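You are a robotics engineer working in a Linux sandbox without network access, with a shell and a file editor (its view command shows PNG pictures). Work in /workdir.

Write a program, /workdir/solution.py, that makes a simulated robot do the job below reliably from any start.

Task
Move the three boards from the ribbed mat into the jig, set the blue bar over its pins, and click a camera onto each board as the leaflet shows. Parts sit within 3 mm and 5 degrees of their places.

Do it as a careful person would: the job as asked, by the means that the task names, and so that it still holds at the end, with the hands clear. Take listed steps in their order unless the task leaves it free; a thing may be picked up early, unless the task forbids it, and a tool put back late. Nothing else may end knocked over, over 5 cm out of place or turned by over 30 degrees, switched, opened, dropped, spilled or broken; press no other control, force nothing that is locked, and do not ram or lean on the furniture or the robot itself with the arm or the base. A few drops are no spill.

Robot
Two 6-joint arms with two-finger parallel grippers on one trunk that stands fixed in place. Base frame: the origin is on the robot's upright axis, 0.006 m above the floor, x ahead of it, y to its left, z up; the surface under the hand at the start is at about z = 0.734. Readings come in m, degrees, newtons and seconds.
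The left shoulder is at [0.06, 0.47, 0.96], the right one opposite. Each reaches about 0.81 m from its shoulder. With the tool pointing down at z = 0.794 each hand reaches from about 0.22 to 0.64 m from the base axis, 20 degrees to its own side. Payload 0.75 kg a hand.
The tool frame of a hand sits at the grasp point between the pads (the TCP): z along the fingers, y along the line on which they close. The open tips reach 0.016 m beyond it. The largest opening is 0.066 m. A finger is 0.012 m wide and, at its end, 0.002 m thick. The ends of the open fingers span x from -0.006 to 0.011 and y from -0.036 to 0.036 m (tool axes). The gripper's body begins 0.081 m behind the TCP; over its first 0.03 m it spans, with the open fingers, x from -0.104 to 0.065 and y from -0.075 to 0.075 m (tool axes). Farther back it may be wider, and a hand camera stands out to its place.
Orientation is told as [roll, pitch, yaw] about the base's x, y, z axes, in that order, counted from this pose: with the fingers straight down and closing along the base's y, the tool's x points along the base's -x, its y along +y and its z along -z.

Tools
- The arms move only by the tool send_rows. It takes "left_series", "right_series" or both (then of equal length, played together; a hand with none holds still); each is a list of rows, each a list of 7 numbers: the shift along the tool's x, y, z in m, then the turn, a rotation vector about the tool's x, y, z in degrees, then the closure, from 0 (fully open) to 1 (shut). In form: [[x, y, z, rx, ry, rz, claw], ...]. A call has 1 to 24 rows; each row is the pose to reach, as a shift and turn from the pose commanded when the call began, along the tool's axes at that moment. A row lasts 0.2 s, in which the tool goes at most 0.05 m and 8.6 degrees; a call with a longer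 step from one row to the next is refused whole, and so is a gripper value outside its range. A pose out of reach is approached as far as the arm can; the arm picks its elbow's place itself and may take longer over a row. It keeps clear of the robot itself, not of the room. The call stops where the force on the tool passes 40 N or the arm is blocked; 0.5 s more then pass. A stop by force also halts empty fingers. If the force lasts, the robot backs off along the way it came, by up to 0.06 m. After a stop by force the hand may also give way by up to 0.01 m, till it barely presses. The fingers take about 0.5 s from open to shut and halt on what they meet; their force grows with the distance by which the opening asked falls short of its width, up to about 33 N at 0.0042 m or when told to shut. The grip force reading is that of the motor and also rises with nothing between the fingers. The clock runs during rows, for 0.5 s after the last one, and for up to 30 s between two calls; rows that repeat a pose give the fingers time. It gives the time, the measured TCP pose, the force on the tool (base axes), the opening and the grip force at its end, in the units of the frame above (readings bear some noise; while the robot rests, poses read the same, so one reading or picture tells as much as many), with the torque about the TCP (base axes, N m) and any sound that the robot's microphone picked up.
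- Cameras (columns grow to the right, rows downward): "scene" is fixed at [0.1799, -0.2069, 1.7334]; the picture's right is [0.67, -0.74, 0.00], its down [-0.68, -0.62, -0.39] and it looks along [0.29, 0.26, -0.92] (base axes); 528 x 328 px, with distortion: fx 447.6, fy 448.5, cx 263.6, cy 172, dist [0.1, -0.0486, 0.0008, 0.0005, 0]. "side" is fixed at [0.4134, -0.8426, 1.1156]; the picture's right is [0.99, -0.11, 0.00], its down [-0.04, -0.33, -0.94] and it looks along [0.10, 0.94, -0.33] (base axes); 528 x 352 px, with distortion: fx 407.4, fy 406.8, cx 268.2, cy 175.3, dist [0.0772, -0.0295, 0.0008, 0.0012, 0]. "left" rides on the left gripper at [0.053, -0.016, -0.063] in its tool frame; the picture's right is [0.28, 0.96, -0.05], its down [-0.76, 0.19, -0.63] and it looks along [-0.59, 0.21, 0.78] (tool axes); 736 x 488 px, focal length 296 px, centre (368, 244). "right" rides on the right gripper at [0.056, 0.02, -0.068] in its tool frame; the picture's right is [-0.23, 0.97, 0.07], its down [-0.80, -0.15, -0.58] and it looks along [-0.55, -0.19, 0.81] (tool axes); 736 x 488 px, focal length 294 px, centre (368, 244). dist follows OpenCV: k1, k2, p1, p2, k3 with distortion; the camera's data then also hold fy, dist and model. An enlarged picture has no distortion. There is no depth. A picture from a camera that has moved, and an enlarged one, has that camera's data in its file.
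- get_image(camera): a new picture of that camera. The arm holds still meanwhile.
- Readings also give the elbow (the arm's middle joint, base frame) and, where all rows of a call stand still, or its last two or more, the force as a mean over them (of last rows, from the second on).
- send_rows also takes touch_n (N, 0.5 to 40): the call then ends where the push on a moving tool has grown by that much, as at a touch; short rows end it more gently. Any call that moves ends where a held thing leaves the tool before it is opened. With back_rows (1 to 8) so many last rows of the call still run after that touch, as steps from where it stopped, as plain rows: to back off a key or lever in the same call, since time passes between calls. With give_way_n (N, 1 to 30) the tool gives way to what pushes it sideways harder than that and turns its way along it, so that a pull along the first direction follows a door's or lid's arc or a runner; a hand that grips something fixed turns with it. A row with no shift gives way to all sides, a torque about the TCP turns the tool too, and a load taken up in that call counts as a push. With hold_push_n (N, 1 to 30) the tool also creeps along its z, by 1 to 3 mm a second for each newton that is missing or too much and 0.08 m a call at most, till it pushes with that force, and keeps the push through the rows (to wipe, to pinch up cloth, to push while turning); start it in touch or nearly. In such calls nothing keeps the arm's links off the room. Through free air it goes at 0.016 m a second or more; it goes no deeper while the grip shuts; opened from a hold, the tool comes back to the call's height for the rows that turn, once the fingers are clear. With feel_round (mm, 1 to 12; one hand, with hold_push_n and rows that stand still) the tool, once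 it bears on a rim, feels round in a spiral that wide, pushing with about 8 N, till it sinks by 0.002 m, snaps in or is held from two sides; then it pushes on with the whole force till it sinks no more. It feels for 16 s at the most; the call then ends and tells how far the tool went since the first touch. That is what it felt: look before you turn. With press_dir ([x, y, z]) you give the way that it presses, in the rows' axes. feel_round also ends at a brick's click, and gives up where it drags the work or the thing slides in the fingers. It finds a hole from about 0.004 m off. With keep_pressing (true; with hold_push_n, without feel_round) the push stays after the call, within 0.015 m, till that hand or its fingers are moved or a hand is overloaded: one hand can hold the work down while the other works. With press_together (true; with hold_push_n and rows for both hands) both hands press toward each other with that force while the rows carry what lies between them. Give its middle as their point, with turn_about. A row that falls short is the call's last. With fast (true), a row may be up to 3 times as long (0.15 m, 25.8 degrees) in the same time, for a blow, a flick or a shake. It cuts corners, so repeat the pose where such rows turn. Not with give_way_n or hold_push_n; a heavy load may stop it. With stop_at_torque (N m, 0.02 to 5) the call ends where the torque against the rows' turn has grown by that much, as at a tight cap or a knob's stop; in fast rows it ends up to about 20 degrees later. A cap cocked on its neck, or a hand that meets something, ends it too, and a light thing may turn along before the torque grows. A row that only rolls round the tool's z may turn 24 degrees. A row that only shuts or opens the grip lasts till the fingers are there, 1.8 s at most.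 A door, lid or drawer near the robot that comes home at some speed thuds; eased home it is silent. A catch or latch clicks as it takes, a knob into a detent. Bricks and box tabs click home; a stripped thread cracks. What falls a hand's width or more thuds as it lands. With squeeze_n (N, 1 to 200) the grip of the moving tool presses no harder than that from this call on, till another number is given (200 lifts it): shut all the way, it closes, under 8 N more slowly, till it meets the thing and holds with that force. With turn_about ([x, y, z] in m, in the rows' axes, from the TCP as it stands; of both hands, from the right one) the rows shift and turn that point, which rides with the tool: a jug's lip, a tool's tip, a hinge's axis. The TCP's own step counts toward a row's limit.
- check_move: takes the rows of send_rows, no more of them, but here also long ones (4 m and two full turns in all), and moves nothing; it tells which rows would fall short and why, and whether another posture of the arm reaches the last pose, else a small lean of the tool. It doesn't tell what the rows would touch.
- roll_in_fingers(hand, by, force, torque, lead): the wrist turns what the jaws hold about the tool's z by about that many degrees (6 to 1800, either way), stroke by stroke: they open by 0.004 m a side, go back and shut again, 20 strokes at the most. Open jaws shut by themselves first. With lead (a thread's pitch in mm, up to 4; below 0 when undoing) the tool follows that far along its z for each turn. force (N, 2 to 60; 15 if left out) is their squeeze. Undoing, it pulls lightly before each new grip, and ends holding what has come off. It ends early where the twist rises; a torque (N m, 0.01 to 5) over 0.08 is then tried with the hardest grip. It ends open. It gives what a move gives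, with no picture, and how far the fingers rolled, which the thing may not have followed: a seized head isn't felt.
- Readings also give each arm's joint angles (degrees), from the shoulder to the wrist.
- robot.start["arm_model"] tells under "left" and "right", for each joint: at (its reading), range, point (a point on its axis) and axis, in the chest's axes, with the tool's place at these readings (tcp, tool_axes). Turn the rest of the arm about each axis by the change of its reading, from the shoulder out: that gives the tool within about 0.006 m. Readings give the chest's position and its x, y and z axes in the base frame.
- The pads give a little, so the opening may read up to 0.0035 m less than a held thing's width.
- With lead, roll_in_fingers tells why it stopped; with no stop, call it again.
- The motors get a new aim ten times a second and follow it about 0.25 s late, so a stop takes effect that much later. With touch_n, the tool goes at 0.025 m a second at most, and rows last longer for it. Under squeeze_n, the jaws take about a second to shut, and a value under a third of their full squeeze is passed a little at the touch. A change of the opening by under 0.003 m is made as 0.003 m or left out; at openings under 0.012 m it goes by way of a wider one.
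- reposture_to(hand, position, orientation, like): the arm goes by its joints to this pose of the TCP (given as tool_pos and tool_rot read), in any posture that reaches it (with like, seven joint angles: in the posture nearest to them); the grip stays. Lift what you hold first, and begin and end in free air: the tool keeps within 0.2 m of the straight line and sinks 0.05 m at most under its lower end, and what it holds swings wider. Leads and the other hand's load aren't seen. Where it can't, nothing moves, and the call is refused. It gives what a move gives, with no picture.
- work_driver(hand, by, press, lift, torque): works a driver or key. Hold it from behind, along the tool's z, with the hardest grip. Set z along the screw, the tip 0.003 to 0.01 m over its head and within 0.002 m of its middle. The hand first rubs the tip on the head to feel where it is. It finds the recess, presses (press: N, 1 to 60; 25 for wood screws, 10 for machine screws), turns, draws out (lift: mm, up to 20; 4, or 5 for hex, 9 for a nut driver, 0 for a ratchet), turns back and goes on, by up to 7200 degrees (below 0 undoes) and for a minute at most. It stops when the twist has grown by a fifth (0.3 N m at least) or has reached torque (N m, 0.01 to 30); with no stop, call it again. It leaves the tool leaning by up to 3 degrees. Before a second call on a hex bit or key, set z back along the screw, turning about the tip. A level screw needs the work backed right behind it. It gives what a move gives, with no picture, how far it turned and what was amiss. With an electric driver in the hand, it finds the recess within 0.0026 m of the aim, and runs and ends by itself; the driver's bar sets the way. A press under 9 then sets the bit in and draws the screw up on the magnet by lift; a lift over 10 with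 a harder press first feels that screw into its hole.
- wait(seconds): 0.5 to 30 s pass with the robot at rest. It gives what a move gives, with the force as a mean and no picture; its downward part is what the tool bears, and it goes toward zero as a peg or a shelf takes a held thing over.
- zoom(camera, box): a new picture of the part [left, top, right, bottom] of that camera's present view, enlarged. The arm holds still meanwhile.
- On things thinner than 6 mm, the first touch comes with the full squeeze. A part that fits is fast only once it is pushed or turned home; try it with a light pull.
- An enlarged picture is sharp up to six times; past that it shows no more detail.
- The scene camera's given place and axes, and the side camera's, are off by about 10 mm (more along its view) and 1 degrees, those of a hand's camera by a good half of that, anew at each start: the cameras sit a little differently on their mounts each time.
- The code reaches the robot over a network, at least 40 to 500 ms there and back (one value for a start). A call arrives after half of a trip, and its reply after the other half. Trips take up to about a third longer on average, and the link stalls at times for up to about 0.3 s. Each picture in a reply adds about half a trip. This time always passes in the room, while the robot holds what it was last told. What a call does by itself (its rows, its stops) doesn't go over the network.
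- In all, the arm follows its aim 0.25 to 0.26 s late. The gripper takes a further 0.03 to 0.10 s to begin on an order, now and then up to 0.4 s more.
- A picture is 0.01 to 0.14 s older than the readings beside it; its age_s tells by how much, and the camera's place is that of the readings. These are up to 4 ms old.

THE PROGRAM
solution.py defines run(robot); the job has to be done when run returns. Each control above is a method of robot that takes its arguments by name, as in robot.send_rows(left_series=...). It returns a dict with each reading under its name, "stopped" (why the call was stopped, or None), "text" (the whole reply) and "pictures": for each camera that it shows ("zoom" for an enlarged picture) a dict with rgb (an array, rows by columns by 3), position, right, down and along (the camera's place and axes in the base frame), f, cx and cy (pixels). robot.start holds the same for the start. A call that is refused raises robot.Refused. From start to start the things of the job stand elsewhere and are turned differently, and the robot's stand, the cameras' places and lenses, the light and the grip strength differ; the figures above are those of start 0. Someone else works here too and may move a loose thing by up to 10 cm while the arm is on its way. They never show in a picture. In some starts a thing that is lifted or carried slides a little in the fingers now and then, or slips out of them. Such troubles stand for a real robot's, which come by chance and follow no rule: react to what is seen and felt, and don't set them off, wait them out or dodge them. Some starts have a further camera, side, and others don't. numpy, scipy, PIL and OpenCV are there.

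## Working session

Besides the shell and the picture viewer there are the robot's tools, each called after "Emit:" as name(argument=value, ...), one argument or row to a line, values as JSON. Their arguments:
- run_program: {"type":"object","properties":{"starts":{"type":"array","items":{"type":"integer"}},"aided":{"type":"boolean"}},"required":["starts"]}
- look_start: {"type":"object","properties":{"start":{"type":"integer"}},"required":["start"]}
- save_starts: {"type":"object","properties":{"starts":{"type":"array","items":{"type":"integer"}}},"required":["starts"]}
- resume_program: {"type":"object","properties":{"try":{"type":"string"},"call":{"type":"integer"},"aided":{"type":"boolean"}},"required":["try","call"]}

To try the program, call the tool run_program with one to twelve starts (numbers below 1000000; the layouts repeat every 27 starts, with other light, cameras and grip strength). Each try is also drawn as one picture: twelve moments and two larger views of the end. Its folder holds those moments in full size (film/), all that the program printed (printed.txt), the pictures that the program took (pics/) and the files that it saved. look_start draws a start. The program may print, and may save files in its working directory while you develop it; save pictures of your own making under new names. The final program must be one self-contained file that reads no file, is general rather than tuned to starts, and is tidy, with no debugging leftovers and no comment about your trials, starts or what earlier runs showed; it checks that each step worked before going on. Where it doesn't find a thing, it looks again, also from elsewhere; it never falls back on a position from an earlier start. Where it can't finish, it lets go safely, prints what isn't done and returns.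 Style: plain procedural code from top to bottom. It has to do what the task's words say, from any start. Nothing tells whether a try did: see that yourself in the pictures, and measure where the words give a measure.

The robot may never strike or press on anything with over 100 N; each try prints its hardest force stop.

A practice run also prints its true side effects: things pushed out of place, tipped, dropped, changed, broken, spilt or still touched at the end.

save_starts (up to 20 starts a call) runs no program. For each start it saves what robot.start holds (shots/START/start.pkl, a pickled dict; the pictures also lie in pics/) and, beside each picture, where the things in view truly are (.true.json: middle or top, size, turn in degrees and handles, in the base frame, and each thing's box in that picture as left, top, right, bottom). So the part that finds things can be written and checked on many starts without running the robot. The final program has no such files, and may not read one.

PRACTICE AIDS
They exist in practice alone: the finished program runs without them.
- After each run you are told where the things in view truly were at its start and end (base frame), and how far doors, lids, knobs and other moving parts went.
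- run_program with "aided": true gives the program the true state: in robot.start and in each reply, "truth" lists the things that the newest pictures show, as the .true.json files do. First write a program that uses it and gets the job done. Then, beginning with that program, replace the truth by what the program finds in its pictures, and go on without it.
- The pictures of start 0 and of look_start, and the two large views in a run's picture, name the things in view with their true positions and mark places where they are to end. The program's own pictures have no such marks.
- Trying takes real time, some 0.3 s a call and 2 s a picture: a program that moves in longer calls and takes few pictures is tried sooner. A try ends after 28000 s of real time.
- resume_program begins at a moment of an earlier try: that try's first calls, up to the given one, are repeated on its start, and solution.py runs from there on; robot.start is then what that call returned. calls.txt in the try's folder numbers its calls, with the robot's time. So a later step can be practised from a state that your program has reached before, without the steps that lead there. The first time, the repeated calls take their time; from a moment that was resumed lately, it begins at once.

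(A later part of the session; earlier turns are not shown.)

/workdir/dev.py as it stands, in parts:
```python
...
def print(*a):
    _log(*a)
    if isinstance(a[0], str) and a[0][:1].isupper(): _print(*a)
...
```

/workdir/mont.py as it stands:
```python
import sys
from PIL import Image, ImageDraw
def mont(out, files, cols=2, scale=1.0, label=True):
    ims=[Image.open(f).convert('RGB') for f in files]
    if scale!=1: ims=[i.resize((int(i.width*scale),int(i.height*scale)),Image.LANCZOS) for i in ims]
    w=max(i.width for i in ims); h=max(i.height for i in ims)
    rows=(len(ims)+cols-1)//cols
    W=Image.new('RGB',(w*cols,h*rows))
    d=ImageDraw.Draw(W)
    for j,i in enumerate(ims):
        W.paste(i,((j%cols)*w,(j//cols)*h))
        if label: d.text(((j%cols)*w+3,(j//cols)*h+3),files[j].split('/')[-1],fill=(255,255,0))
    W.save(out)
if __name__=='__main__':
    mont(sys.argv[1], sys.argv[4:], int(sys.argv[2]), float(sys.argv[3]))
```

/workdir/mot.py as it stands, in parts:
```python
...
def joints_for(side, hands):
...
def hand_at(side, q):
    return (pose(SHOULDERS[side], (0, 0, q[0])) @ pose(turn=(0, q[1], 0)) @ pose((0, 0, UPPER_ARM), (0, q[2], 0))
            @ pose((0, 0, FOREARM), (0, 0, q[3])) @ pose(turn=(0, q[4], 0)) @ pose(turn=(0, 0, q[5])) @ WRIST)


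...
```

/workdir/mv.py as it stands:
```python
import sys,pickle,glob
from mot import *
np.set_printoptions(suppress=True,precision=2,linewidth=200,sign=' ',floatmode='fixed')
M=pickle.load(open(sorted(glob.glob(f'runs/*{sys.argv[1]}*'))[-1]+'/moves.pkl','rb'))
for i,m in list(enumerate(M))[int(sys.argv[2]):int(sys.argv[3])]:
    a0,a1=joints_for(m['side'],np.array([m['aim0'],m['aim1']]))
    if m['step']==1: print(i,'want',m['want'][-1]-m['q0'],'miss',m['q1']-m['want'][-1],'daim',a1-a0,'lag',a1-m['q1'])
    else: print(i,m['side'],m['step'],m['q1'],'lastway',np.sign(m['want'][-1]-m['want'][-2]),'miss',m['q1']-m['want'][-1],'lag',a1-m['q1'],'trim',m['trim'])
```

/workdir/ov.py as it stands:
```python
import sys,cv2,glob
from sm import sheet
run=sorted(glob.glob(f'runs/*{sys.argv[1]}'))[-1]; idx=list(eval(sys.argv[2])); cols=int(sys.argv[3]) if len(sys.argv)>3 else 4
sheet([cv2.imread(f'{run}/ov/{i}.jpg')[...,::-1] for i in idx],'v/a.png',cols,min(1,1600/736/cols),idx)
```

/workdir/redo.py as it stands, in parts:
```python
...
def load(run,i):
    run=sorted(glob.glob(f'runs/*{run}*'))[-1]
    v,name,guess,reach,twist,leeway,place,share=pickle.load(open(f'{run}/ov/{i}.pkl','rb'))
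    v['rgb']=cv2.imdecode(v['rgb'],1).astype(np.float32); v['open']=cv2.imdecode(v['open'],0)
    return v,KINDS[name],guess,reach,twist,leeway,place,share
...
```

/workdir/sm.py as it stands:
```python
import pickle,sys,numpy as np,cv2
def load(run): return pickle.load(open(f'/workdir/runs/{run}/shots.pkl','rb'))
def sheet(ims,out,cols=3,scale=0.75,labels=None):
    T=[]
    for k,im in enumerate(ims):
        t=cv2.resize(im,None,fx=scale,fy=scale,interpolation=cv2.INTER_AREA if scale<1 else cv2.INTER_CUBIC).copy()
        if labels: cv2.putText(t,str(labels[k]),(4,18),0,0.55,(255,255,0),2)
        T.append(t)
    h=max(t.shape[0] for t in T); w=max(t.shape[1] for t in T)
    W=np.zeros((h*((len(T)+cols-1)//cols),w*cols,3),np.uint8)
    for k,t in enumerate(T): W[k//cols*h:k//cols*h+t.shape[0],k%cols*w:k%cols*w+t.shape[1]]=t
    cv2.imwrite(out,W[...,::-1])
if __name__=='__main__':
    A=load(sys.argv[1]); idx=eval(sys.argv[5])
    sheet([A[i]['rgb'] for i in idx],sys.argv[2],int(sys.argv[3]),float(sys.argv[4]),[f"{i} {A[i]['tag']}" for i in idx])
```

```bash
cd /workdir && cat vis.py
```

```text
from itertools import product

import cv2
import numpy as np
from numpy.linalg import inv, norm
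from scipy.spatial.transform import Rotation

# ---------------------------------------------------------------- poses (mm, degrees)


def pose(position=(0, 0, 0), turn=(0, 0, 0)):
    """4x4 pose from a position and a rotation vector."""
    T = np.eye(4)
    T[:3, :3] = Rotation.from_rotvec(turn, degrees=True).as_matrix()
    T[:3, 3] = position
    return T


def from_axes(axes, position):
    return pose(1000 * np.array(position), Rotation.from_matrix(np.transpose(axes)).as_rotvec(degrees=True))


def raised(place, height):
    return pose((0, 0, height)) @ place


def turn_of(T):
    return Rotation.from_matrix(T[:3, :3]).as_rotvec(degrees=True)


def yaw_of(T):
    return np.degrees(np.arctan2(T[1, 0], T[0, 0]))


def apply(T, points):
    return np.asarray(points, float) @ T[:3, :3].T + T[:3, 3]


# ---------------------------------------------------------------- shapes of the things
# A shape is a list of edge samples: point, direction, height of the foot below it, tint.
# The tint is the change of colour met when crossing the edge from its right to its left.

TINTS = np.array([[.4, .4, .4], [-.4, -.4, -.4], [.5, .5, -1], [1, 0, -1], [-1, 0, 1], [0, -1, 1], [0, -.2, 1]], np.float32)
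LIGHT, DARK, YELLOW, ORANGE, STEEL, BLUE, SKY = range(7)


def line(start, end, tint, step, foot=None):
    start, end = np.array(start, float), np.array(end, float)
    count = max(1, int(norm(end - start) / step))
    points = start + (end - start) * np.arange(1, count + 1)[:, None] / (count + 1)
    feet = points[:, 2] if foot is None else np.full(count, foot)
    return np.c_[points, np.tile((end - start) / norm(end - start), (count, 1)), feet, np.full(count, tint)]


def patch(x0, x1, y0, y1, z, tint, step, foot=None, sides=(0, 1, 2, 3)):
    corners = [(x0, y0, z), (x1, y0, z), (x1, y1, z), (x0, y1, z), (x0, y0, z)]
    return np.vstack([line(corners[i], corners[i + 1], tint, step, foot) for i in sides])


def disc(x, y, z, radius, tint, count, foot=None):
    c, s = np.cos(np.arange(count) * 2 * np.pi / count), np.sin(np.arange(count) * 2 * np.pi / count)
    one = np.ones(count)
    return np.c_[x + radius * c, y + radius * s, z * one, -s, c, 0 * one, (z if foot is None else foot) * one, tint * one]


def print_frame(x0, x1, y0, y1, step, sides=(0, 1, 2, 3)):
    w = 0.24
    return np.vstack([patch(x0 - w, x1 + w, y0 - w, y1 + w, 0, LIGHT, step, sides=sides),
                      patch(x0 + w, x1 - w, y0 + w, y1 - w, 0, DARK, step, sides=sides)])


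def moved(shape, place):
    points = apply(place, shape[:, :3])
    return np.c_[points, shape[:, 3:6] @ place[:3, :3].T, shape[:, 6] + points[:, 2] - shape[:, 2], shape[:, 7]]


def chamfered(face, crest, back):
    return (face, 0), (face, 16.2), (crest, 20.5), (back, 20.5), (back, 0)


def outline(corners, eye, tint, step):
    """The edges that bound a convex body as seen from eye."""
    shadow = (corners - eye)[:, :2] / (eye[2] - corners[:, 2:])
    ring = corners[cv2.convexHull(np.float32(shadow), returnPoints=False)[:, 0]]
    return np.vstack([line(a, b, tint, step) for a, b in zip(ring, np.roll(ring, -1, axis=0))])


def fingers_shape(width):
    edges = []
    for side in (1, -1):
        corners = np.array([(12, 12.6, -9), (7.04, 1.66, 16), (7.04, .06, 16), (-2.94, .06, 16), (-17.06, 3.9, -24)])
        corners = ((corners + (0, width / 2, 0)) * (1, side, 1))[::side]
        edges += [line(a, b, DARK, 0.8) for a, b in zip(corners, corners[1:])]
    return np.vstack(edges)


BOARD_ROUGH = np.vstack([
    patch(-60.8, -28.8, -30.1, 30.7, .5, LIGHT, 3), disc(46.5, 16.5, 4.5, 12.1, YELLOW, 24, foot=.6),
    disc(46.5, 16.5, 4.75, 9.85, STEEL, 20), patch(45, 53.5, -20.1, -11.9, 3.6, LIGHT, 3)])
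BOARD_FINE = np.vstack(
    [disc(-33.1 - 7.6 * i, y, .67, 1, DARK, 8) for i in range(4) for y in (22, 7.8, -6.8, -21)]
    + [disc(-22.5, y, 0, 1.69, LIGHT, 12) for y in np.arange(-17, 19, 5)]
    + [disc(x, y, 0, 2.65, LIGHT, 16) for x, y in ((57.5, -23.1), (5.5, 27), (2.5, -26.5), (-25, 25.5), (-25.5, -24))]
    + [print_frame(-18, 26, -17, 24, 2), print_frame(28.38, 34.19, -13.84, -1.19, 1)])
MODULE_EDGES = np.vstack([
    disc(0, 0, 4.44, 3.27, DARK, 36, foot=4), disc(0, 0, 4.44, 1.33, BLUE, 12),
    patch(-15.86, -14.91, -7.4, 2.37, .79, LIGHT, .45), patch(-13.3, -5, -3.02, 3.02, .26, ORANGE, .6, sides=(0, 2)),
    line((-7.53, 2.3, .37), (-7.53, -2.3, .37), BLUE, .6), line((-13.5, -2.8, .79), (-13.5, 2.8, .79), STEEL, .6, foot=.26)])
SLOTS = (92, 0, -92)
JIG_EDGES = np.vstack(
    [patch(-105.7, 105.7, -155.7, 155.7, 0, ORANGE, 6, foot=-7.6)]
    + [patch(-87.6, 98, y - 21.8, y + 21.8, 9.7, STEEL, 6, foot=0, sides=(0, 1, 2)) for y in SLOTS])
JIG_POSTS = [np.array(corners) * (1, side, 1) + (0, slot, 0) for slot in SLOTS for side in (1, -1) for corners in (
    *([(x, y, z) for x in ends for y, z in chamfered(30.9, 33.5, 36.6)] for ends in ((-67.8, -58.7), (2.1, 14.2))),
    [(x, y, z) for x, z in chamfered(24.7, 27.6, 29.8) for y in (27.9, 35)],
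    [(x, y, z) for x, z in chamfered(-91.2, -94.3, -97.3) for y in (16, 25.1)])]
BAR_EDGES = np.vstack([patch(-148, 148, -7.7, 7.7, 0, SKY, 3, sides=(0, 2)), patch(-151.8, 151.8, -7.7, 7.7, 0, SKY, 1, sides=(1, 3)),
                 disc(-142, 0, 0, 4.72, DARK, 28), disc(142, 0, 0, 4.72, DARK, 28)])
REST_EDGES = patch(-48, 48, -52, 52, 0, LIGHT, 4)

# ---------------------------------------------------------------- finding shapes in pictures


def make_view(picture, correction=np.eye(4)):
    return {"pose": from_axes([picture["right"], picture["down"], picture["along"]], picture["position"]) @ correction,
            "f": picture["f"], "centre": np.array([picture["cx"], picture["cy"]]) - 0.5,
            "rgb": cv2.GaussianBlur(picture["rgb"].astype(np.float32), (0, 0), 0.7),
            "open": np.ones(picture["rgb"].shape[:2], np.uint8)}


def pixels(view, local):
    """Pixels of points given in the camera's axes."""
    return local[..., :2] / np.maximum(local[..., 2:], 1) * view["f"] + view["centre"]


def sample(image, at):
    at = at.astype(np.float32)
    return cv2.remap(image, at[..., 0], at[..., 1], cv2.INTER_LINEAR)


def silhouette(shape, eye):
    """Edge points as seen from eye: a side that faces it shows its foot."""
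    points = shape[:, :3].copy()
    facing = np.cross(eye - points, shape[:, 3:6])[:, 2] > 0
    points[facing, 2] = shape[facing, 6]
    return points


def match_edges(view, shape, place, reach):
    """Looks across each edge of the shape for the step in colour that belongs to it."""
    to_camera = inv(view["pose"]) @ place
    points = silhouette(shape, inv(to_camera)[:3, 3])
    local = apply(to_camera, points)
    at = pixels(view, local)
    shown = (sample(view["open"], at[None])[0] > 0) & (local[:, 2] > 10)
    points, local, at, shape = points[shown], local[shown], at[shown], shape[shown]
    if not shown.any():
        return points, at, at, np.zeros(0, bool)
    along = pixels(view, local + 0.1 * shape[:, 3:6] @ to_camera[:3, :3].T) - at
    along /= norm(along, axis=1, keepdims=True)
    across = np.c_[along[:, 1], -along[:, 0]]
    span = int(np.clip(reach * view["f"] / np.median(local[:, 2]), 2, 40)) + 2
    steps = np.arange(-span, span + 1)
    strip = sum(sample(view["rgb"], at[:, None] + steps[:, None] * across[:, None] + k * along[:, None]) for k in (-1, 0, 1)) / 3
    rise = np.einsum("nsc,nc->ns", strip[:, 2:] - strip[:, :-2], TINTS[shape[:, 7].astype(int)])
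    before, here, after = rise[:, :-2], rise[:, 1:-1], rise[:, 2:]
    merit = np.sqrt(here * ((here >= before) & (here > after) & (here > 7))) * np.exp(-(steps[2:-2] / span) ** 2)
    best = np.arange(len(at)), merit.argmax(1)
    offset = steps[2:-2][best[1]] + (before - after)[best] / np.minimum(2 * (before - 2 * here + after)[best], -1e-6)
    return points, at + offset[:, None] * across, across, merit[best] > 0


def fit(sights, guess, reaches, leeway=(15, 15, 15, 3, 3, 10), place=None):
    """Pose at which the shapes lie on their edges in the views, and the share of edges found there."""
    place = guess if place is None else place
    stiffness = 1 / np.square(leeway)
    for reach in reaches:
        matches = [match_edges(view, shape, place, reach) for view, shape in sights]
        for _ in range(3):
            drift = inv(guess) @ place
            normal, pull, hits = np.diag(stiffness), stiffness * np.r_[drift[:3, 3], turn_of(drift)], []
            for (view, _), (points, edge, across, found) in zip(sights, matches):
                to_camera = inv(view["pose"]) @ place
                local = apply(to_camera, points)
                scale = view["f"] / local[:, 2]
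                error = ((pixels(view, local) - edge) * across).sum(1)
                slope = scale[:, None] * np.c_[across, -(across * local[:, :2]).sum(1) / local[:, 2]] @ to_camera[:3, :3]
                slope = np.c_[slope, np.radians(np.cross(points, slope))]
                spread = np.maximum(0.6, reach * scale / 2.5)
                weight = found / (1 + (error / spread) ** 2) ** 2 / (2 * spread) ** 2
                normal += slope.T @ (slope * weight[:, None])
                pull += slope.T @ (weight * error)
                hits += list(found & (abs(error) < np.maximum(1, reach * scale / 2)))
            change = -np.linalg.solve(normal, pull)
            place = place @ pose(change[:3], change[3:])
    return place, np.sum(hits) / max(len(hits), 60)


def top_view(view, frame, half, grain):
    """The picture laid on the plane z = 0 of frame: rows run along y, columns along x."""
    xs, ys = (np.arange(-n, n + 1) * grain for n in np.ceil(np.divide(half, grain)))
    local = apply(inv(view["pose"]) @ frame, np.stack(np.broadcast_arrays(xs, ys[:, None], 0), -1))
    at = pixels(view, local)
    blur = 0.4 * grain * view["f"] / norm(view["pose"][:3, 3] - frame[:3, 3])
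    shown = cv2.erode(sample(view["open"], at) * (local[..., 2] > 10), np.ones((5, 5)))
    return sample(cv2.GaussianBlur(view["rgb"], (0, 0), blur), at), shown


def scan(view, shape, guess, reach, twist, grain, count=1):
    """The likeliest poses of the shape in its plane, within reach and twist of the guess."""
    eye = apply(inv(guess), view["pose"][:3, 3])
    rim = int(norm(shape[:, :3], axis=1).max() * 1.2 / grain) + 2
    turns = np.linspace(-twist, twist, 2 * int(twist * rim / 150) + 3)
    image, shown = top_view(view, guess, np.ones(2) * reach + rim * grain, grain)
    image = cv2.GaussianBlur(image, (0, 0), 1)
    angles = np.arange(16) * np.pi / 8
    answer = {}
    for tint in np.unique(shape[:, 7]):
        down, right = np.gradient(image @ TINTS[int(tint)])
        gain = shown / (np.hypot(down, right) + 1 + image.mean(2) / 25)
        answer[tint] = [((right * np.cos(a) + down * np.sin(a)) * gain).astype(np.float32) for a in angles]
    size = np.subtract(shown.shape, 2 * rim)
    best, best_turn = np.full(size, -1e9, np.float32), np.zeros(size)
    for turn in turns:
        turned = pose(turn=(0, 0, turn))
        points = silhouette(shape, apply(inv(turned), eye))
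        points = apply(turned, [points, points + shape[:, 3:6]])
        points, onward = eye + (points - eye) * eye[2] / (eye[2] - points[..., 2:])
        cells = np.clip(np.round(points[:, :2] / grain).astype(int) + rim, 0, 2 * rim)
        facing = np.round(np.arctan2((onward - points)[:, 0], (points - onward)[:, 1]) * 8 / np.pi).astype(int) % 16
        score = np.zeros(size, np.float32)
        for (x, y), way, tint in zip(cells, facing, shape[:, 7]):
            score += answer[tint][way][y:y + size[0], x:x + size[1]]
        best_turn[score > best] = turn
        best = np.maximum(best, score)
    places = []
    for _ in range(count):
        y, x = np.unravel_index(best.argmax(), size)
        places.append(guess @ pose(((x - size[1] // 2) * grain, (y - size[0] // 2) * grain, 0), (0, 0, best_turn[y, x])))
        cv2.circle(best, (int(x), int(y)), rim // 2, -1e9, -1)
    return places


def home_in(view, stages, guesses, reach, twist, leeway):
    """Scans and fits ever finer shapes round one guess after another; gives the best pose and its share of edges found."""
    stages = [stage for stage in stages[:-1] if reach > 4 * stage[1]] + stages[-1:]
    results = []
    for guess in guesses:
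        place, near = guess, (reach, twist)
        for shape, grain in stages:
            place = scan(view, shape, place, *near, grain)[0]
            prior = place if shape is stages[0][0] else prior
            place, share = fit([(view, shape)], prior, grain * np.array([3, 2, 1.4, 1, 1]), leeway, place)
            near = (2 * grain, 2)
        results.append((place, share))
        if share > 0.8:
            break
    return max(results, key=lambda result: result[1])
```

```bash
cd /workdir && cat runs/026_start0/log.txt | cut -c1-220 | tail -150 | head -120
```

```text
    nudge c90 [0.4 1.3 1.6] miss [ 0.5 -0.6  0.9] spare [7.3] F[-0.8, -0.3, -2.0] w60.0
    nudge c92 [-0.5  0.6 -0.9] miss [-0.6 -0.9 -2.5] spare [6.9] F[-2.1, -2.4, 0.2] w60.0
    nudge c94 [0.6 0.9 2.5] miss [0.4 1.7 0.7] spare [7.] F[3.5, 3.5, -2.3] w60.0
    nudge c96 [-0.4 -1.7 -0.7] miss [-0.7  0.6 -0.2] spare [7.1] F[-3.8, -4.0, 1.6] w60.0
  #26 c97 board check_hold<set_in r5 q0.95 d[-0. -0. -0.] [ 0.  -0.3  0. ]
  #27 c98 jig set_in<set_in r2 q0.68 d[ 0.4 -0.1 -0.1] [0.  0.1 0. ]
descent board [-1.1  0.8  4.9] [3.4 0.6 0. ]
    nudge c99 [ 1.  -0.7 -5.4] miss [0.3 2.4 4.9] spare [6.5] F[-3.3, -3.5, 3.1] w60.0
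  #28 c101 board check_hold<set_in r5 q0.95 d[-0.  0.  0.] [ 0.1 -1.8  0.1]
  #29 c102 jig set_in<set_in r3 q0.71 d[-0.1 -0.   0.4] [-0.2  0.   0. ]
seated board [-0.3  1.4  2.9] [ 3.6 -1.3  0. ]
  #30 c106 board set_in<set_in r6 q0.91 d[-1.8 -1.4 -2.4] [-1.2 -0.4  1.8]
  #31 c107 jig set_in<set_in r6 q0.73 d[-1.7  0.1 -0.5] [ 0.3 -0.   0.2]
check board [0.1 1.5 2.9] [ 2.4 -1.7  1.5]
Trying again, as the board is not on its seat
  #32 c115 board discover<survey r7.5 q0.91 d[-0.2 -0.1 -0.4] [1.6 1.1 0.5]
plan board [537.9  -8.4 756.1] cost 15.8 right lean 35 flip 
  #33 c119 board pick r30 q0.87 d[10.2 -9.   0.4] [-0.5 -0.9 -1.7]
  #34 c121 board pick r8 q0.93 d[1.8 0.7 0.6] [-0.2  0.  -0.2]
  #35 c123 board pick r4 q0.94 d[1.3 0.2 0.3] [-0.1 -0.  -0. ]
    nudge c124 [ 2.   0.1 -5.4] miss [-1.4  0.2 -0.9] spare [17.] F[-2.2, -2.8, 2.0] w66.0
  #36 c125 board pick r2 q0.96 d[ 0.2 -0.   0.1] [ 0.   0.  -0.1]
    nudge c126 [ 1.7 -0.2 -5. ] miss [-0.3  1.2  0.5] spare [15.8] F[-0.7, -0.7, 1.6] w66.0
    nudge c127 [ 0.3 -1.2 -0.5] miss [-0.1  0.4 -0.9] spare [15.5] F[-1.7, -2.4, 0.6] w66.0
    !! 129 [] stopped in row 7 (right hand): the held thing left the tool; the commanded pose is now the measured one
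Trying again, as the right arm was stopped: stopped in row 7 (right hand): the held thing left the tool; the commanded pose is now the measured one
  #37 c137 board discover<survey r7.5 q0.90 d[-1.3 -1.   1.3] [3.8 2.  1.3]
plan board [538.2  -8.9 756.2] cost 12.6 right lean 30 flip 
  #38 c141 board pick r30 q0.87 d[ 7.8 -6.9  0.8] [-0.3 -0.6 -1.1]
  #39 c143 board pick r8 q0.93 d[2.  0.4 0.6] [-0.2  0.1 -0.1]
  #40 c145 board pick r4 q0.94 d[1.2 0.1 0.2] [-0.1  0.  -0. ]
    nudge c146 [ 2.2 -0.1 -5.2] miss [-1.2  0.8 -1.2] spare [13.6] F[-2.2, -1.9, 0.5] w66.0
  #41 c147 board pick r2 q0.96 d[0.5 0.1 0.2] [ 0.1 -0.   0.1]
    nudge c148 [ 1.7 -0.6 -4.6] miss [ 0.1 -0.7 -1.7] spare [12.1] F[-4.1, -3.1, 0.6] w66.0
  #42 c152 board check_hold<pick r5 q0.96 d[-1.1  1.2  0.1] [ 0.4  0.2 -0.5]
== state 152 set_in cpu 11
  #43 c154 board check_hold<carry r5 q0.95 d[ 0.  0. -0.] [-0.  0.  0.]
  #44 c155 jig set_in<set_in r30 q0.77 d[-0.4 -5.4  0.1] [-0.2 -0.6 -0.9]
  #45 c157 board check_hold<set_in r5 q0.95 d[-0.  0.  0.] [-0.  0. -0.]
  #46 c158 jig set_in<set_in r8 q0.69 d[3.1 1.2 1.1] [-0.1 -0.  -0.4]
  #47 c160 board check_hold<set_in r5 q0.95 d[-0. -0. -0.] [ 0. -0. -0.]
  #48 c161 jig set_in<set_in r6 q0.79 d[-2.2  3.3 -0.9] [0.2 0.6 1. ]
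    nudge c162 [ -5.2   1.7 -15. ] miss [1.5 0.3 1.2] spare [9.8] F[-1.2, -1.4, -0.5] w60.0
    nudge c163 [-1.5 -0.3 -1.2] miss [ 0.1 -2.1 -2.5] spare [9.2] F[0.0, 0.7, 0.2] w60.0
    nudge c165 [-0.1  2.1  2.5] miss [0.8 0.6 2.5] spare [10.] F[2.6, 2.6, -2.0] w60.0
    nudge c167 [-0.8 -0.6 -2.5] miss [-0.7  0.4  0.6] spare [10.] F[-3.0, -2.8, 0.7] w60.0
    nudge c168 [ 0.7 -0.4 -0.6] miss [ 0.  -0.7 -1.1] spare [9.6] F[-2.2, -3.5, 0.7] w60.0
  #49 c169 board check_hold<set_in r5 q0.95 d[0. 0. 0.] [-0.  0.  0.]
  #50 c170 jig set_in<set_in r2 q0.63 d[ 1.1  0.5 -0. ] [-0.  -0.   0.1]
descent board [-1.4 -1.1 10. ] [ 2.9  0.4 -0.2]
    nudge c171 [ 0.7  1.2 -5. ] miss [-0.8 -1.2 -1.5] spare [7.6] F[-4.8, -4.6, 1.7] w60.0
    nudge c172 [0.8 1.2 1.5] miss [-1.1 -0.7 -2.3] spare [7.5] F[-3.3, -4.3, 1.2] w60.0
    nudge c174 [1.1 0.7 2.3] miss [1.4 1.  2.6] spare [7.8] F[2.4, 2.5, -1.7] w60.0
    nudge c176 [-1.4 -1.  -2.6] miss [-1.4 -0.4 -1.7] spare [7.5] F[-3.4, -4.4, 0.3] w60.0
    nudge c177 [1.4 0.4 1.7] miss [-1.3 -0.6 -1.6] spare [7.3] F[-1.7, -2.8, 1.5] w60.0
  #51 c178 board check_hold<set_in r5 q0.95 d[-0. -0. -0.] [ 0. -0.  0.]
  #52 c179 jig set_in<set_in r2 q0.63 d[ 0.  -0.2  0.1] [ 0.  0. -0.]
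descent board [-1.6 -0.1  3.2] [2.7 0.7 0.1]
    nudge c180 [ 1.5  0.4 -3.7] miss [0.1 0.4 2.2] spare [6.3] F[-4.2, -4.8, 3.3] w60.0
  #53 c182 board check_hold<set_in r5 q0.95 d[0.  0.  0.1] [-0.  -0.6  0. ]
  #54 c183 jig set_in<set_in r3 q0.65 d[ 0.3 -0.1  0.3] [-0.1 -0.1  0.1]
seated board [-0.8 -0.6  1.2] [2.1 0.  0. ]
  #55 c187 board set_in<set_in r6 q0.93 d[-1.6  0.  -1.2] [-1.9  0.  -0. ]
  #56 c188 jig set_in<set_in r6 q0.77 d[-1.7  0.3 -0.6] [0.2 0.1 0. ]
check board [-0.6 -0.8  0.4] [0.1 0.  0.1]
== state 188 board cpu 14
plan board [475.1 249.9 755.6] cost 7.2 left lean 0 normal ('spot', [250.0, -30.0, 740.0], -80)
plan board [486.9 159.5 757.2] cost 7.2 left lean 0 normal ('spot', [250.0, -30.0, 740.0], -80)
  #57 c194 board pick r30 q0.81 d[15.   7.1 -1.4] [-0.  -0.3  0.5]
  #58 c196 board pick r8 q0.83 d[1.  1.5 0.2] [-0.2  0.1  0.1]
  #59 c198 board pick r4 q0.86 d[0.5 0.8 0.1] [-0.   0.   0.1]
    nudge c199 [ 1.6  1.4 -4.6] miss [-0.6 -0.8  0.1] spare [39.6] F[-1.4, 0.9, 1.0] w66.0
  #60 c200 board pick r2 q0.86 d[ 0.1  0.1 -0.1] [ 0.1 -0.   0. ]
    nudge c201 [ 0.6  1.  -6.2] miss [ 0.6 -1.2  0.9] spare [38.5] F[0.1, -0.2, 1.3] w66.0
    nudge c202 [-0.6  1.2 -0.9] miss [ 1.2 -0.3  0.9] spare [38.5] F[1.0, -0.5, 0.6] w66.0
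    nudge c203 [-1.2  0.3 -0.9] miss [-0.4  0.4 -0.8] spare [38.1] F[-1.0, 0.8, 1.2] w66.0
  #61 c207 board check_hold<pick r5 q0.81 d[0.2 0.  0.3] [ 0.   0.1 -0.2]
  #62 c209 board check_hold<carry r5 q0.80 d[ 0. -0.  0.] [ 0.  0. -0.]
    nudge c212 [ 0.  0. -5.] miss [ 0.7  0.2 -0.5] spare [34.7] F[-0.9, 3.5, 0.4] w60.0
    nudge c213 [-0.7 -0.2 -5. ] miss [0.9 0.3 0.9] spare [33.8] F[-1.4, 4.0, 2.8] w60.0
    nudge c214 [-0.9 -0.3 -5. ] miss [ 1.1 -0.4  4.3] spare [33.3] F[-2.3, 8.8, 7.0] w60.0
plan board [252.2 -29.3 743.4] cost 1.9 right lean 20 flip 
  #63 c222 board pick r30 q0.87 d[ 9.8 -5.7  1.5] [-2.  -1.9  3.1]
  #64 c224 board pick r8 q0.90 d[-0.9  2.7 -0.6] [-0.5 -0.  -0.3]
  #65 c226 board pick r4 q0.93 d[-0.6  1.1  0.1] [-0.1  0.  -0.1]
    nudge c227 [  0.7  -1.6 -11.3] miss [-0.7  1.8 11. ] spare [35.9] F[-1.9, -7.1, 11.6] w66.0
  #66 c228 board pick r2 q0.93 d[-0.   0.1  0.1] [0.1 0.  0.1]
    nudge c229 [  0.8  -1.8 -17. ] miss [-0.8  1.8 17. ] spare [35.9] F[-1.4, -7.0, 9.7] w66.0
    nudge c230 [  0.8  -1.8 -17. ] miss [-0.8  1.8 17. ] spare [35.9] F[-2.9, -5.9, 10.4] w66.0
    nudge c231 [  0.8  -1.8 -17. ] miss [-0.8  1.8 17. ] spare [36.] F[-2.0, -6.1, 10.6] w66.0
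    nudge c232 [  0.8  -1.8 -17. ] miss [-0.8  1.9 17. ] spare [36.] F[-2.6, -6.3, 11.0] w66.0
    nudge c233 [  0.8  -1.9 -17. ] miss [-0.8  1.9 16.9] spare [36.] F[-1.5, -6.5, 10.4] w66.0
Trying again, as the board is not in the fingers
  #67 c243 board discover<survey r7.5 q0.88 d[-0.  -0.1 -0. ] [-1.6 -0.   0. ]
plan board [243.3 -43.3 741.8] cost 1.9 right lean 20 flip 
  #68 c246 board pick r30 q0.86 d[-1.7  5.7  2.5] [-0.  -0.2 -0.7]
  #69 c248 board pick r8 q0.91 d[-1.5  2.7  0.1] [ 0.1  0.  -0.1]
  #70 c250 board pick r4 q0.92 d[-0.6  0.8  0.1] [-0.1  0.  -0.1]
    nudge c251 [  1.   -1.  -11.4] miss [-0.6  1.4 11. ] spare [35.7] F[-2.9, -7.8, 10.5] w66.0
  #71 c252 board pick r2 q0.93 d[0.2 0.2 0. ] [-0.   0.1  0. ]
    nudge c253 [  0.9  -1.6 -17. ] miss [-0.9  1.6 16.9] spare [35.7] F[-3.4, -7.2, 11.2] w66.0
    nudge c254 [  0.9  -1.6 -16.9] miss [-0.9  1.6 16.9] spare [35.7] F[-2.3, -7.5, 11.1] w66.0
    nudge c255 [  0.9  -1.6 -16.9] miss [-0.9  1.7 16.9] spare [35.6] F[-2.0, -7.0, 12.0] w66.0
    nudge c256 [  0.9  -1.7 -16.9] miss [-0.9  1.7 16.9] spare [35.6] F[-2.1, -7.0, 12.0] w66.0
    nudge c257 [  0.9  -1.7 -16.9] miss [-0.9  1.8 16.9] spare [35.7] F[-2.6, -6.4, 11.7] w66.0
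Trying again, as the board is not in the fingers
  #72 c267 board discover<survey r7.5 q0.89 d[-0.1 -0.1 -0. ] [-1.6 -0.   0. ]
plan board [243.2 -43.3 741.8] cost 1.9 right lean 20 flip 
  #73 c270 board pick r30 q0.86 d[-1.8  5.7  2.9] [ 0.2 -0.3 -0.6]
  #74 c272 board pick r8 q0.90 d[-1.6  2.9 -0.3] [-0.1  0.1 -0.2]
  #75 c274 board pick r4 q0.92 d[-0.4  1.   0.3] [-0.   0.1 -0. ]
    nudge c275 [  1.3  -1.3 -11.5] miss [-1.1  2.2 11.3] spare [35.9] F[-2.5, -6.8, 10.7] w66.0
  #76 c276 board pick r2 q0.94 d[ 0.  -0.   0.1] [0.1 0.1 0. ]
    nudge c277 [  1.1  -2.2 -17.1] miss [-1.1  2.2 17.1] spare [35.9] F[-1.8, -6.2, 11.1] w66.0
    nudge c278 [  1.1  -2.2 -17.1] miss [-1.1  2.2 17. ] spare [35.9] F[-2.1, -5.9, 10.8] w66.0
    nudge c279 [  1.1  -2.2 -17. ] miss [-1.1  2.3 17. ] spare [35.9] F[-3.5, -6.2, 11.6] w66.0
    nudge c280 [  1.1  -2.3 -17. ] miss [-1.   2.3 17. ] spare [35.9] F[-2.6, -5.8, 11.1] w66.0
    nudge c281 [  1.   -2.3 -17. ] miss [-1.   2.3 17. ] spare [35.9] F[-2.1, -7.4, 11.5] w66.0
Trying again, as the board is not in the fingers
  #77 c291 board discover<survey r7.5 q0.89 d[-0.1 -0.1 -0.1] [-1.6  0.   0. ]
```

```bash
cd /workdir && ls runs/026_start0 runs/026_start0/film && cat runs/026_start10/log.txt | cut -c1-200 | tail -30; python mv.py 026_start0 70 82 2>&1 | tail -30
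```

```text
runs/026_start0:
calls.txt
film
film.png
log.txt
moves.pkl
ov
pics
printed.txt
solution.py
state152.pkl
state188.pkl
state24.pkl
state69.pkl

runs/026_start0/film:
00_0s.png
01_23s.png
02_61s.png
03_87s.png
04_114s.png
05_147s.png
06_210s.png
07_264s.png
08_329s.png
09_412s.png
10_568s.png
11_650s.png
  #1 c12 board discover<survey r7.5 q0.87 d[-0.9  0.8 -3.8] [ 0.3  0.5 -0.1]
  #2 c13 board discover<survey r7.5 q0.84 d[-0.5  1.9 -3.2] [ 0.3  0.8 -0.2]
  #3 c14 board discover<survey r7.5 q0.09 d[ 2.4 -1.3 -0.1] [0.5 1.4 1.6]
  #4 c19 board discover<survey r7.5 q0.90 d[-0.1 -0.4 -0.7] [0.5 0.2 0.1]
  #5 c20 jig discover<survey r15 q0.33 d[-0.2  0.  -0.4] [ 0. -0. -0.]
  #6 c24 jig discover<survey r15 q0.38 d[ 1.2 -0.1 -0.2] [ 0.1 -0.2  0. ]
  #7 c25 bar discover<survey r10 q1.00 d[-1.3 -0.  -1.3] [ 0.  -0.8  0. ]
  #8 c29 jig discover<survey r15 q0.38 d[-0.1  0.  -0.3] [ 0.1 -0.2  0. ]
  #9 c30 module rest discover<survey r10 q1.00 d[ 0.3  0.1 -0.9] [-0.  -0.1 -0. ]
  #10 c53 jig discover<survey r15 q0.27 d[ 0.3  0.  -0.2] [ 0.   0.2 -0. ]
Traceback (most recent call last):
  File "solution.py", line 994, in run
    try: _run(_Robot(robot))
         ~~~~^^^^^^^^^^^^^^^
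  File "solution.py", line 917, in run
    work(set_up(robot))
         ~~~~~~^^^^^^^
  File "solution.py", line 956, in set_up
    _cell = _set_up(robot); return _cell
  File "solution.py", line 895, in set_up
    raise Mishap("not all things were found")
<run_path>.Mishap: not all things were found

70 want [ 0.00  0.20  0.00  0.07  0.08  0.06] miss [ 0.00 -0.17  0.19  0.28 -0.06  0.06] daim [-0.00  1.91 -0.08  0.04  0.17  0.29] lag [-0.03 -0.56 -0.91 -0.35  0.02  0.14]
71 want [ 0.00  0.09  0.00 -0.33 -0.12  0.01] miss [ 0.02  0.12 -0.03 -0.22  0.08  0.12] daim [ 0.00 -0.03  0.19 -0.19 -0.26 -0.04] lag [-0.04 -0.80 -0.69  0.01 -0.19 -0.03]
72 want [ 0.00  0.55  0.00 -0.15 -0.97  0.20] miss [ 0.01  0.42 -0.76  0.14  1.02 -0.21] daim [ 0.02  0.64 -0.03 -0.31 -0.91  0.41] lag [-0.04 -1.14  0.04 -0.29 -1.16  0.40]
73 want [ 0.00  0.03  0.00  0.00 -0.31 -0.07] miss [ 0.02  0.04  0.02  0.06  0.18 -0.28] daim [ 0.01  0.45 -0.76  0.17  0.71 -0.58] lag [-0.05 -0.75 -0.74 -0.17 -0.32  0.17]
74 want [ 0.00 -0.16  0.00 -0.15 -0.19  0.34] miss [-0.03 -0.00 -0.40  0.04  0.06  0.07] daim [ 0.02 -1.96  0.02 -0.13 -0.01  0.36] lag [ 0.00 -2.54 -0.32 -0.19 -0.20  0.12]
75 want [ 0.00  0.17  0.00  0.18  0.30 -0.30] miss [ 0.01  0.00  0.21  0.26  0.06 -0.20] daim [-0.03  2.00 -0.40  0.28  0.46 -0.53] lag [-0.03 -0.72 -0.93 -0.35 -0.10  0.09]
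76 want [ 0.00  0.03  0.00 -0.34 -0.25  0.30] miss [ 0.01  0.03 -0.15  0.26  0.41 -0.26] daim [ 0.01  0.03  0.21 -0.14 -0.29  0.40] lag [-0.04 -0.75 -0.57 -0.41 -0.55  0.44]
77 want [ 0.00  0.45  0.00 -0.51 -0.81  0.54] miss [-0.01  0.07 -0.65  0.32  0.68 -0.56] daim [ 0.01  0.48 -0.15 -0.25 -0.40  0.28] lag [-0.01 -0.79 -0.07 -0.47 -0.82  0.75]
Traceback (most recent call last):
  File "/workdir/mv.py", line 8, in <module>
    else: print(i,m['side'],m['step'],m['q1'],'lastway',np.sign(m['want'][-1]-m['want'][-2]),'miss',m['q1']-m['want'][-1],'lag',a1-m['q1'],'trim',m['trim'])
                                                                              ~~~~~~~~~^^^^
IndexError: index -2 is out of bounds for axis 0 with size 1
```

```bash
cd /workdir && python ov.py 026_start10 "(5,6,8,10)" 2
```

```text
(no output)
```

View /workdir/v/a.png

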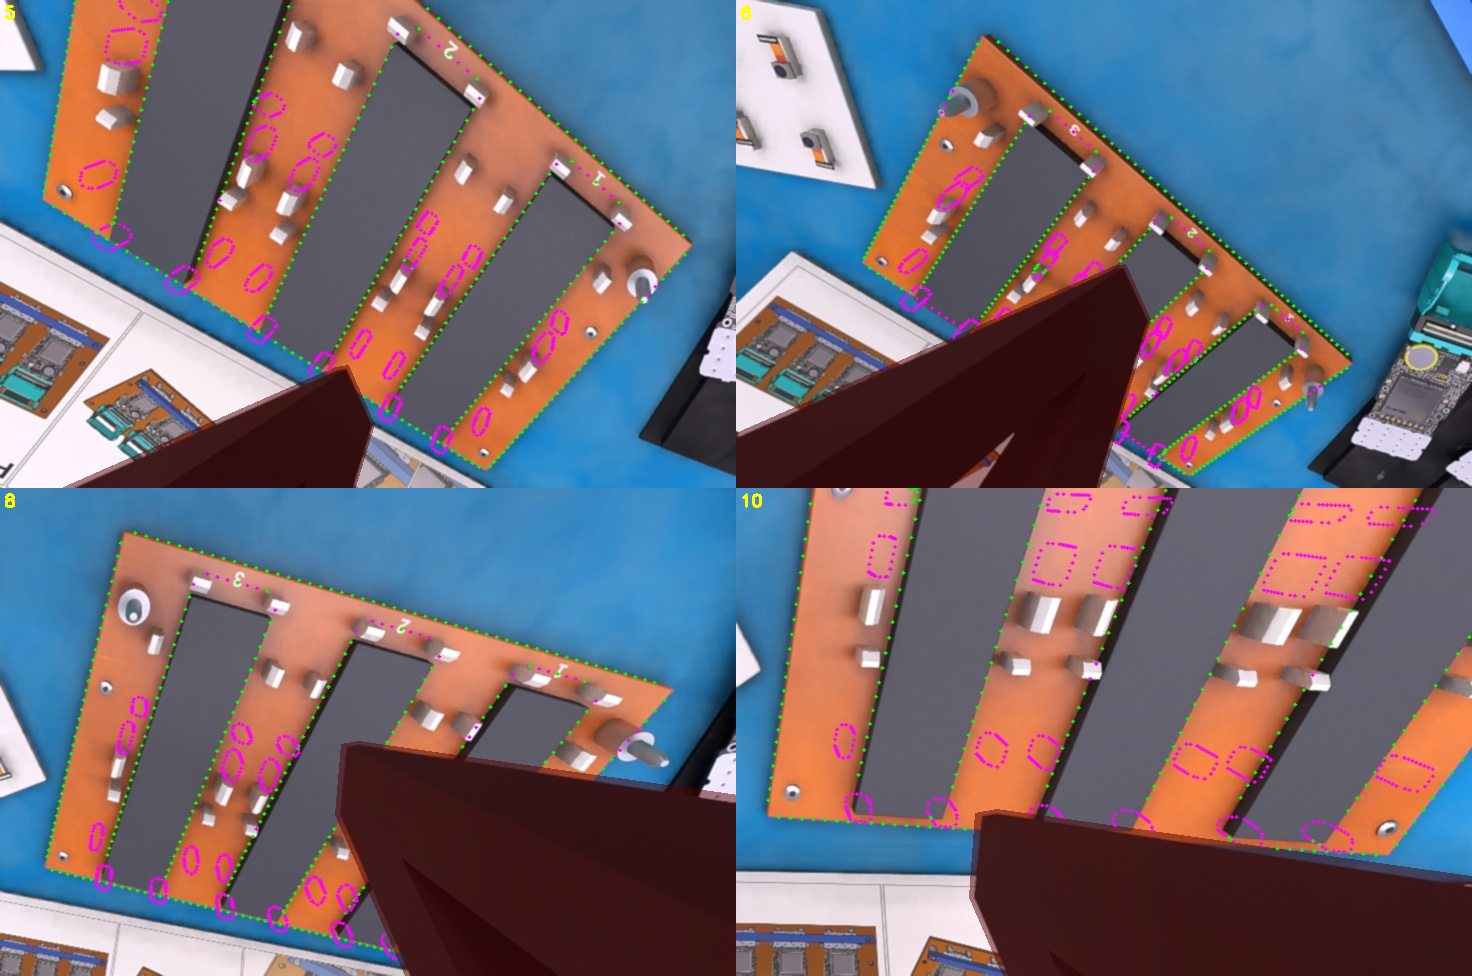

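View /workdir/runs/026_start0/film/10_568s.png

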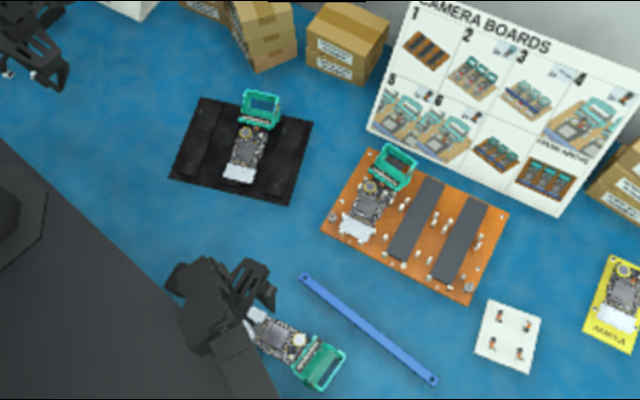

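```bash
cd /workdir && sed -n 224,234p runs/026_start0/calls.txt | cut -c1-400; ls runs/026_start0/pics | tail -50 | head -30; python ov.py 026_start0 "(63,65,66,67)" 2
```

```text
224 484.6 s zoom
225 487.2 s send_rows
226 487.4 s zoom
227 490.1 s send_rows
228 490.3 s zoom
229 492.1 s send_rows
230 494.1 s send_rows
231 495.4 s send_rows
232 497.4 s send_rows
233 499.3 s send_rows
234 501.1 s send_rows
250_zoom.json
250_zoom.png
264_zoom.json
264_zoom.png
267_zoom.json
267_zoom.png
269_zoom.json
269_zoom.png
271_zoom.json
271_zoom.png
286_zoom.json
286_zoom.png
287_zoom.json
287_zoom.png
290_zoom.json
290_zoom.png
292_zoom.json
292_zoom.png
294_zoom.json
294_zoom.png
296_zoom.json
296_zoom.png
311_zoom.json
311_zoom.png
312_zoom.json
312_zoom.png
316_zoom.json
316_zoom.png
318_zoom.json
318_zoom.png
```

View /workdir/v/a.png

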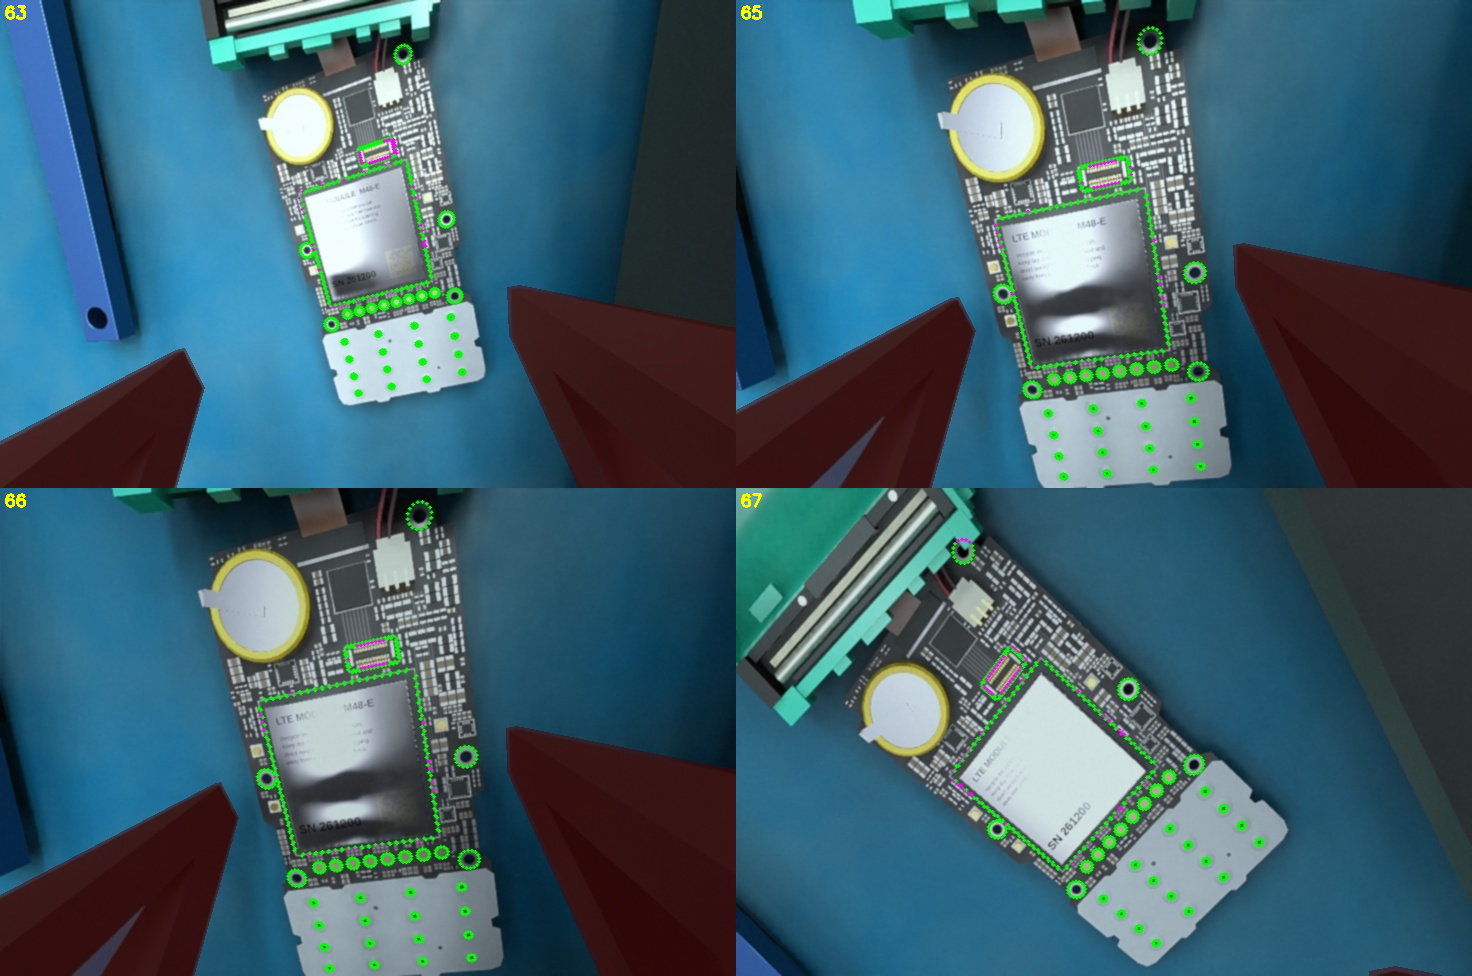

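```bash
cd /workdir && cat > t1.py <<'E'
from job import *
import pickle
np.set_printoptions(suppress=True,precision=1,linewidth=200)
M=pickle.load(open('runs/026_start0/moves.pkl','rb'))
for i,m in enumerate(M):
    if m['side']=='right' and i>85 and i<112:
        h=hand_at('right',m['q1']); print(i,m['step'],m['q1'],h[:3,3],'lag',joints_for('right',m['aim1'][None])[0]-m['q1'])
for n,pts in ((63,[(668,0),(615,300)]),(67,[(1265-736,0),(1472-736,905-488),(1305-736,0),(1472-736,850-488)])):
    v=pickle.load(open(f'runs/026_start0/ov/{n}.pkl','rb'))[0]
    o=v['pose'][:3,3]; print(n,'eye',o)
    for p in pts:
        d=v['pose'][:3,:3]@np.r_[(np.array(p)-v['centre'])/v['f'],1]
        print(p,[ (o+d*(z-o[2])/d[2]) for z in (734,780,833)])
E
python t1.py
```

```text
100 45 [ 71.   58.4  47.6  -9.1  90.7 -27.7] [250.8 -22.  833.7] lag [ 0.1 -0.7 -0.6 -0.2 -0.1 -0.3]
101 12 [ 70.7  60.1  55.6  -9.6  83.5 -30. ] [248.6 -43.8 782.6] lag [-0.4 -0.5 -0.1 -0.1 -0.2 -0.4]
102 12 [ 70.2  63.1  54.5  -9.4  81.4 -30.9] [252.2 -41.6 759. ] lag [-0.5 -0.1 -0.5 -0.  -0.6  0.5]
103 1 [ 70.2  63.1  54.5  -9.4  81.3 -31. ] [252.2 -41.4 758.7] lag [-0.1  0.8 -0.4 -0.5 -1.1  1.5]
104 1 [ 70.2  63.1  54.5  -9.4  81.3 -31. ] [252.2 -41.4 758.7] lag [-0.1  1.7 -0.3 -0.6 -2.1  1.9]
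105 1 [ 70.2  63.1  54.5  -9.4  81.3 -31. ] [252.2 -41.4 758.7] lag [-0.1  2.  -0.3 -0.8 -2.4  2.2]
106 1 [ 70.2  63.   54.7  -9.3  81.2 -31. ] [252.2 -41.4 758.7] lag [-0.1  2.4 -0.4 -0.9 -2.6  2.5]
107 1 [ 70.2  63.   54.6  -9.3  81.2 -31. ] [252.2 -41.3 758.7] lag [-0.1  2.6 -0.3 -1.  -3.   2.8]
108 1 [ 70.2  63.   54.6  -9.3  81.2 -31. ] [252.2 -41.3 758.6] lag [-0.1  2.9 -0.3 -1.2 -3.3  3.1]
109 12 [ 70.4  58.6  37.6  -9.2 102.1 -33.8] [257.  -19.6 885.3] lag [ 0.7 -0.   3.1 -0.8 -4.1  2.3]
110 12 [ 70.3  60.9  26.7  -9.7 110.  -35.2] [261.7 -11.2 919. ] lag [ 0.5 -1.6  6.1 -0.6 -5.4  2.5]
111 45 [66.6 27.9 71.7  0.  80.3 -0.2] [233.6 -68.8 964.7] lag [ 0.3 -1.7 -0.1 -0.  -0.1  0.3]
63 eye [238.5 -41.7 921.9]
(668, 0) [array([ 153.3, -113.9,  734. ]), array([174.2, -96.2, 780. ]), array([198.2, -75.9, 833. ])]
(615, 300) [array([157. , -16.5, 734. ]), array([177. , -22.7, 780. ]), array([199.9, -29.8, 833. ])]
67 eye [ 201.5 -104.1 1042.4]
(529, 0) [array([165.6, -69.3, 734. ]), array([171. , -74.5, 780. ]), array([177.1, -80.5, 833. ])]
(736, 417) [array([166.3,  65.1, 734. ]), array([171.5,  39.9, 780. ]), array([177.6,  10.8, 833. ])]
(569, 0) [array([157.6, -63.3, 734. ]), array([164.2, -69.4, 780. ]), array([171.7, -76.4, 833. ])]
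(736, 362) [array([159.6,  48.7, 734. ]), array([165.9,  25.9, 780. ]), array([173.1,  -0.4, 833. ])]
```

```bash
cd /workdir && python mont.py v/a.png 2 1 shots/0/pics/000_side.png shots/0/pics/000_scene.png shots/0/pics/000_left.png shots/0/pics/000_right.png 2>&1 || ls shots/0 shots/0/pics
```

```text
(no output)
```

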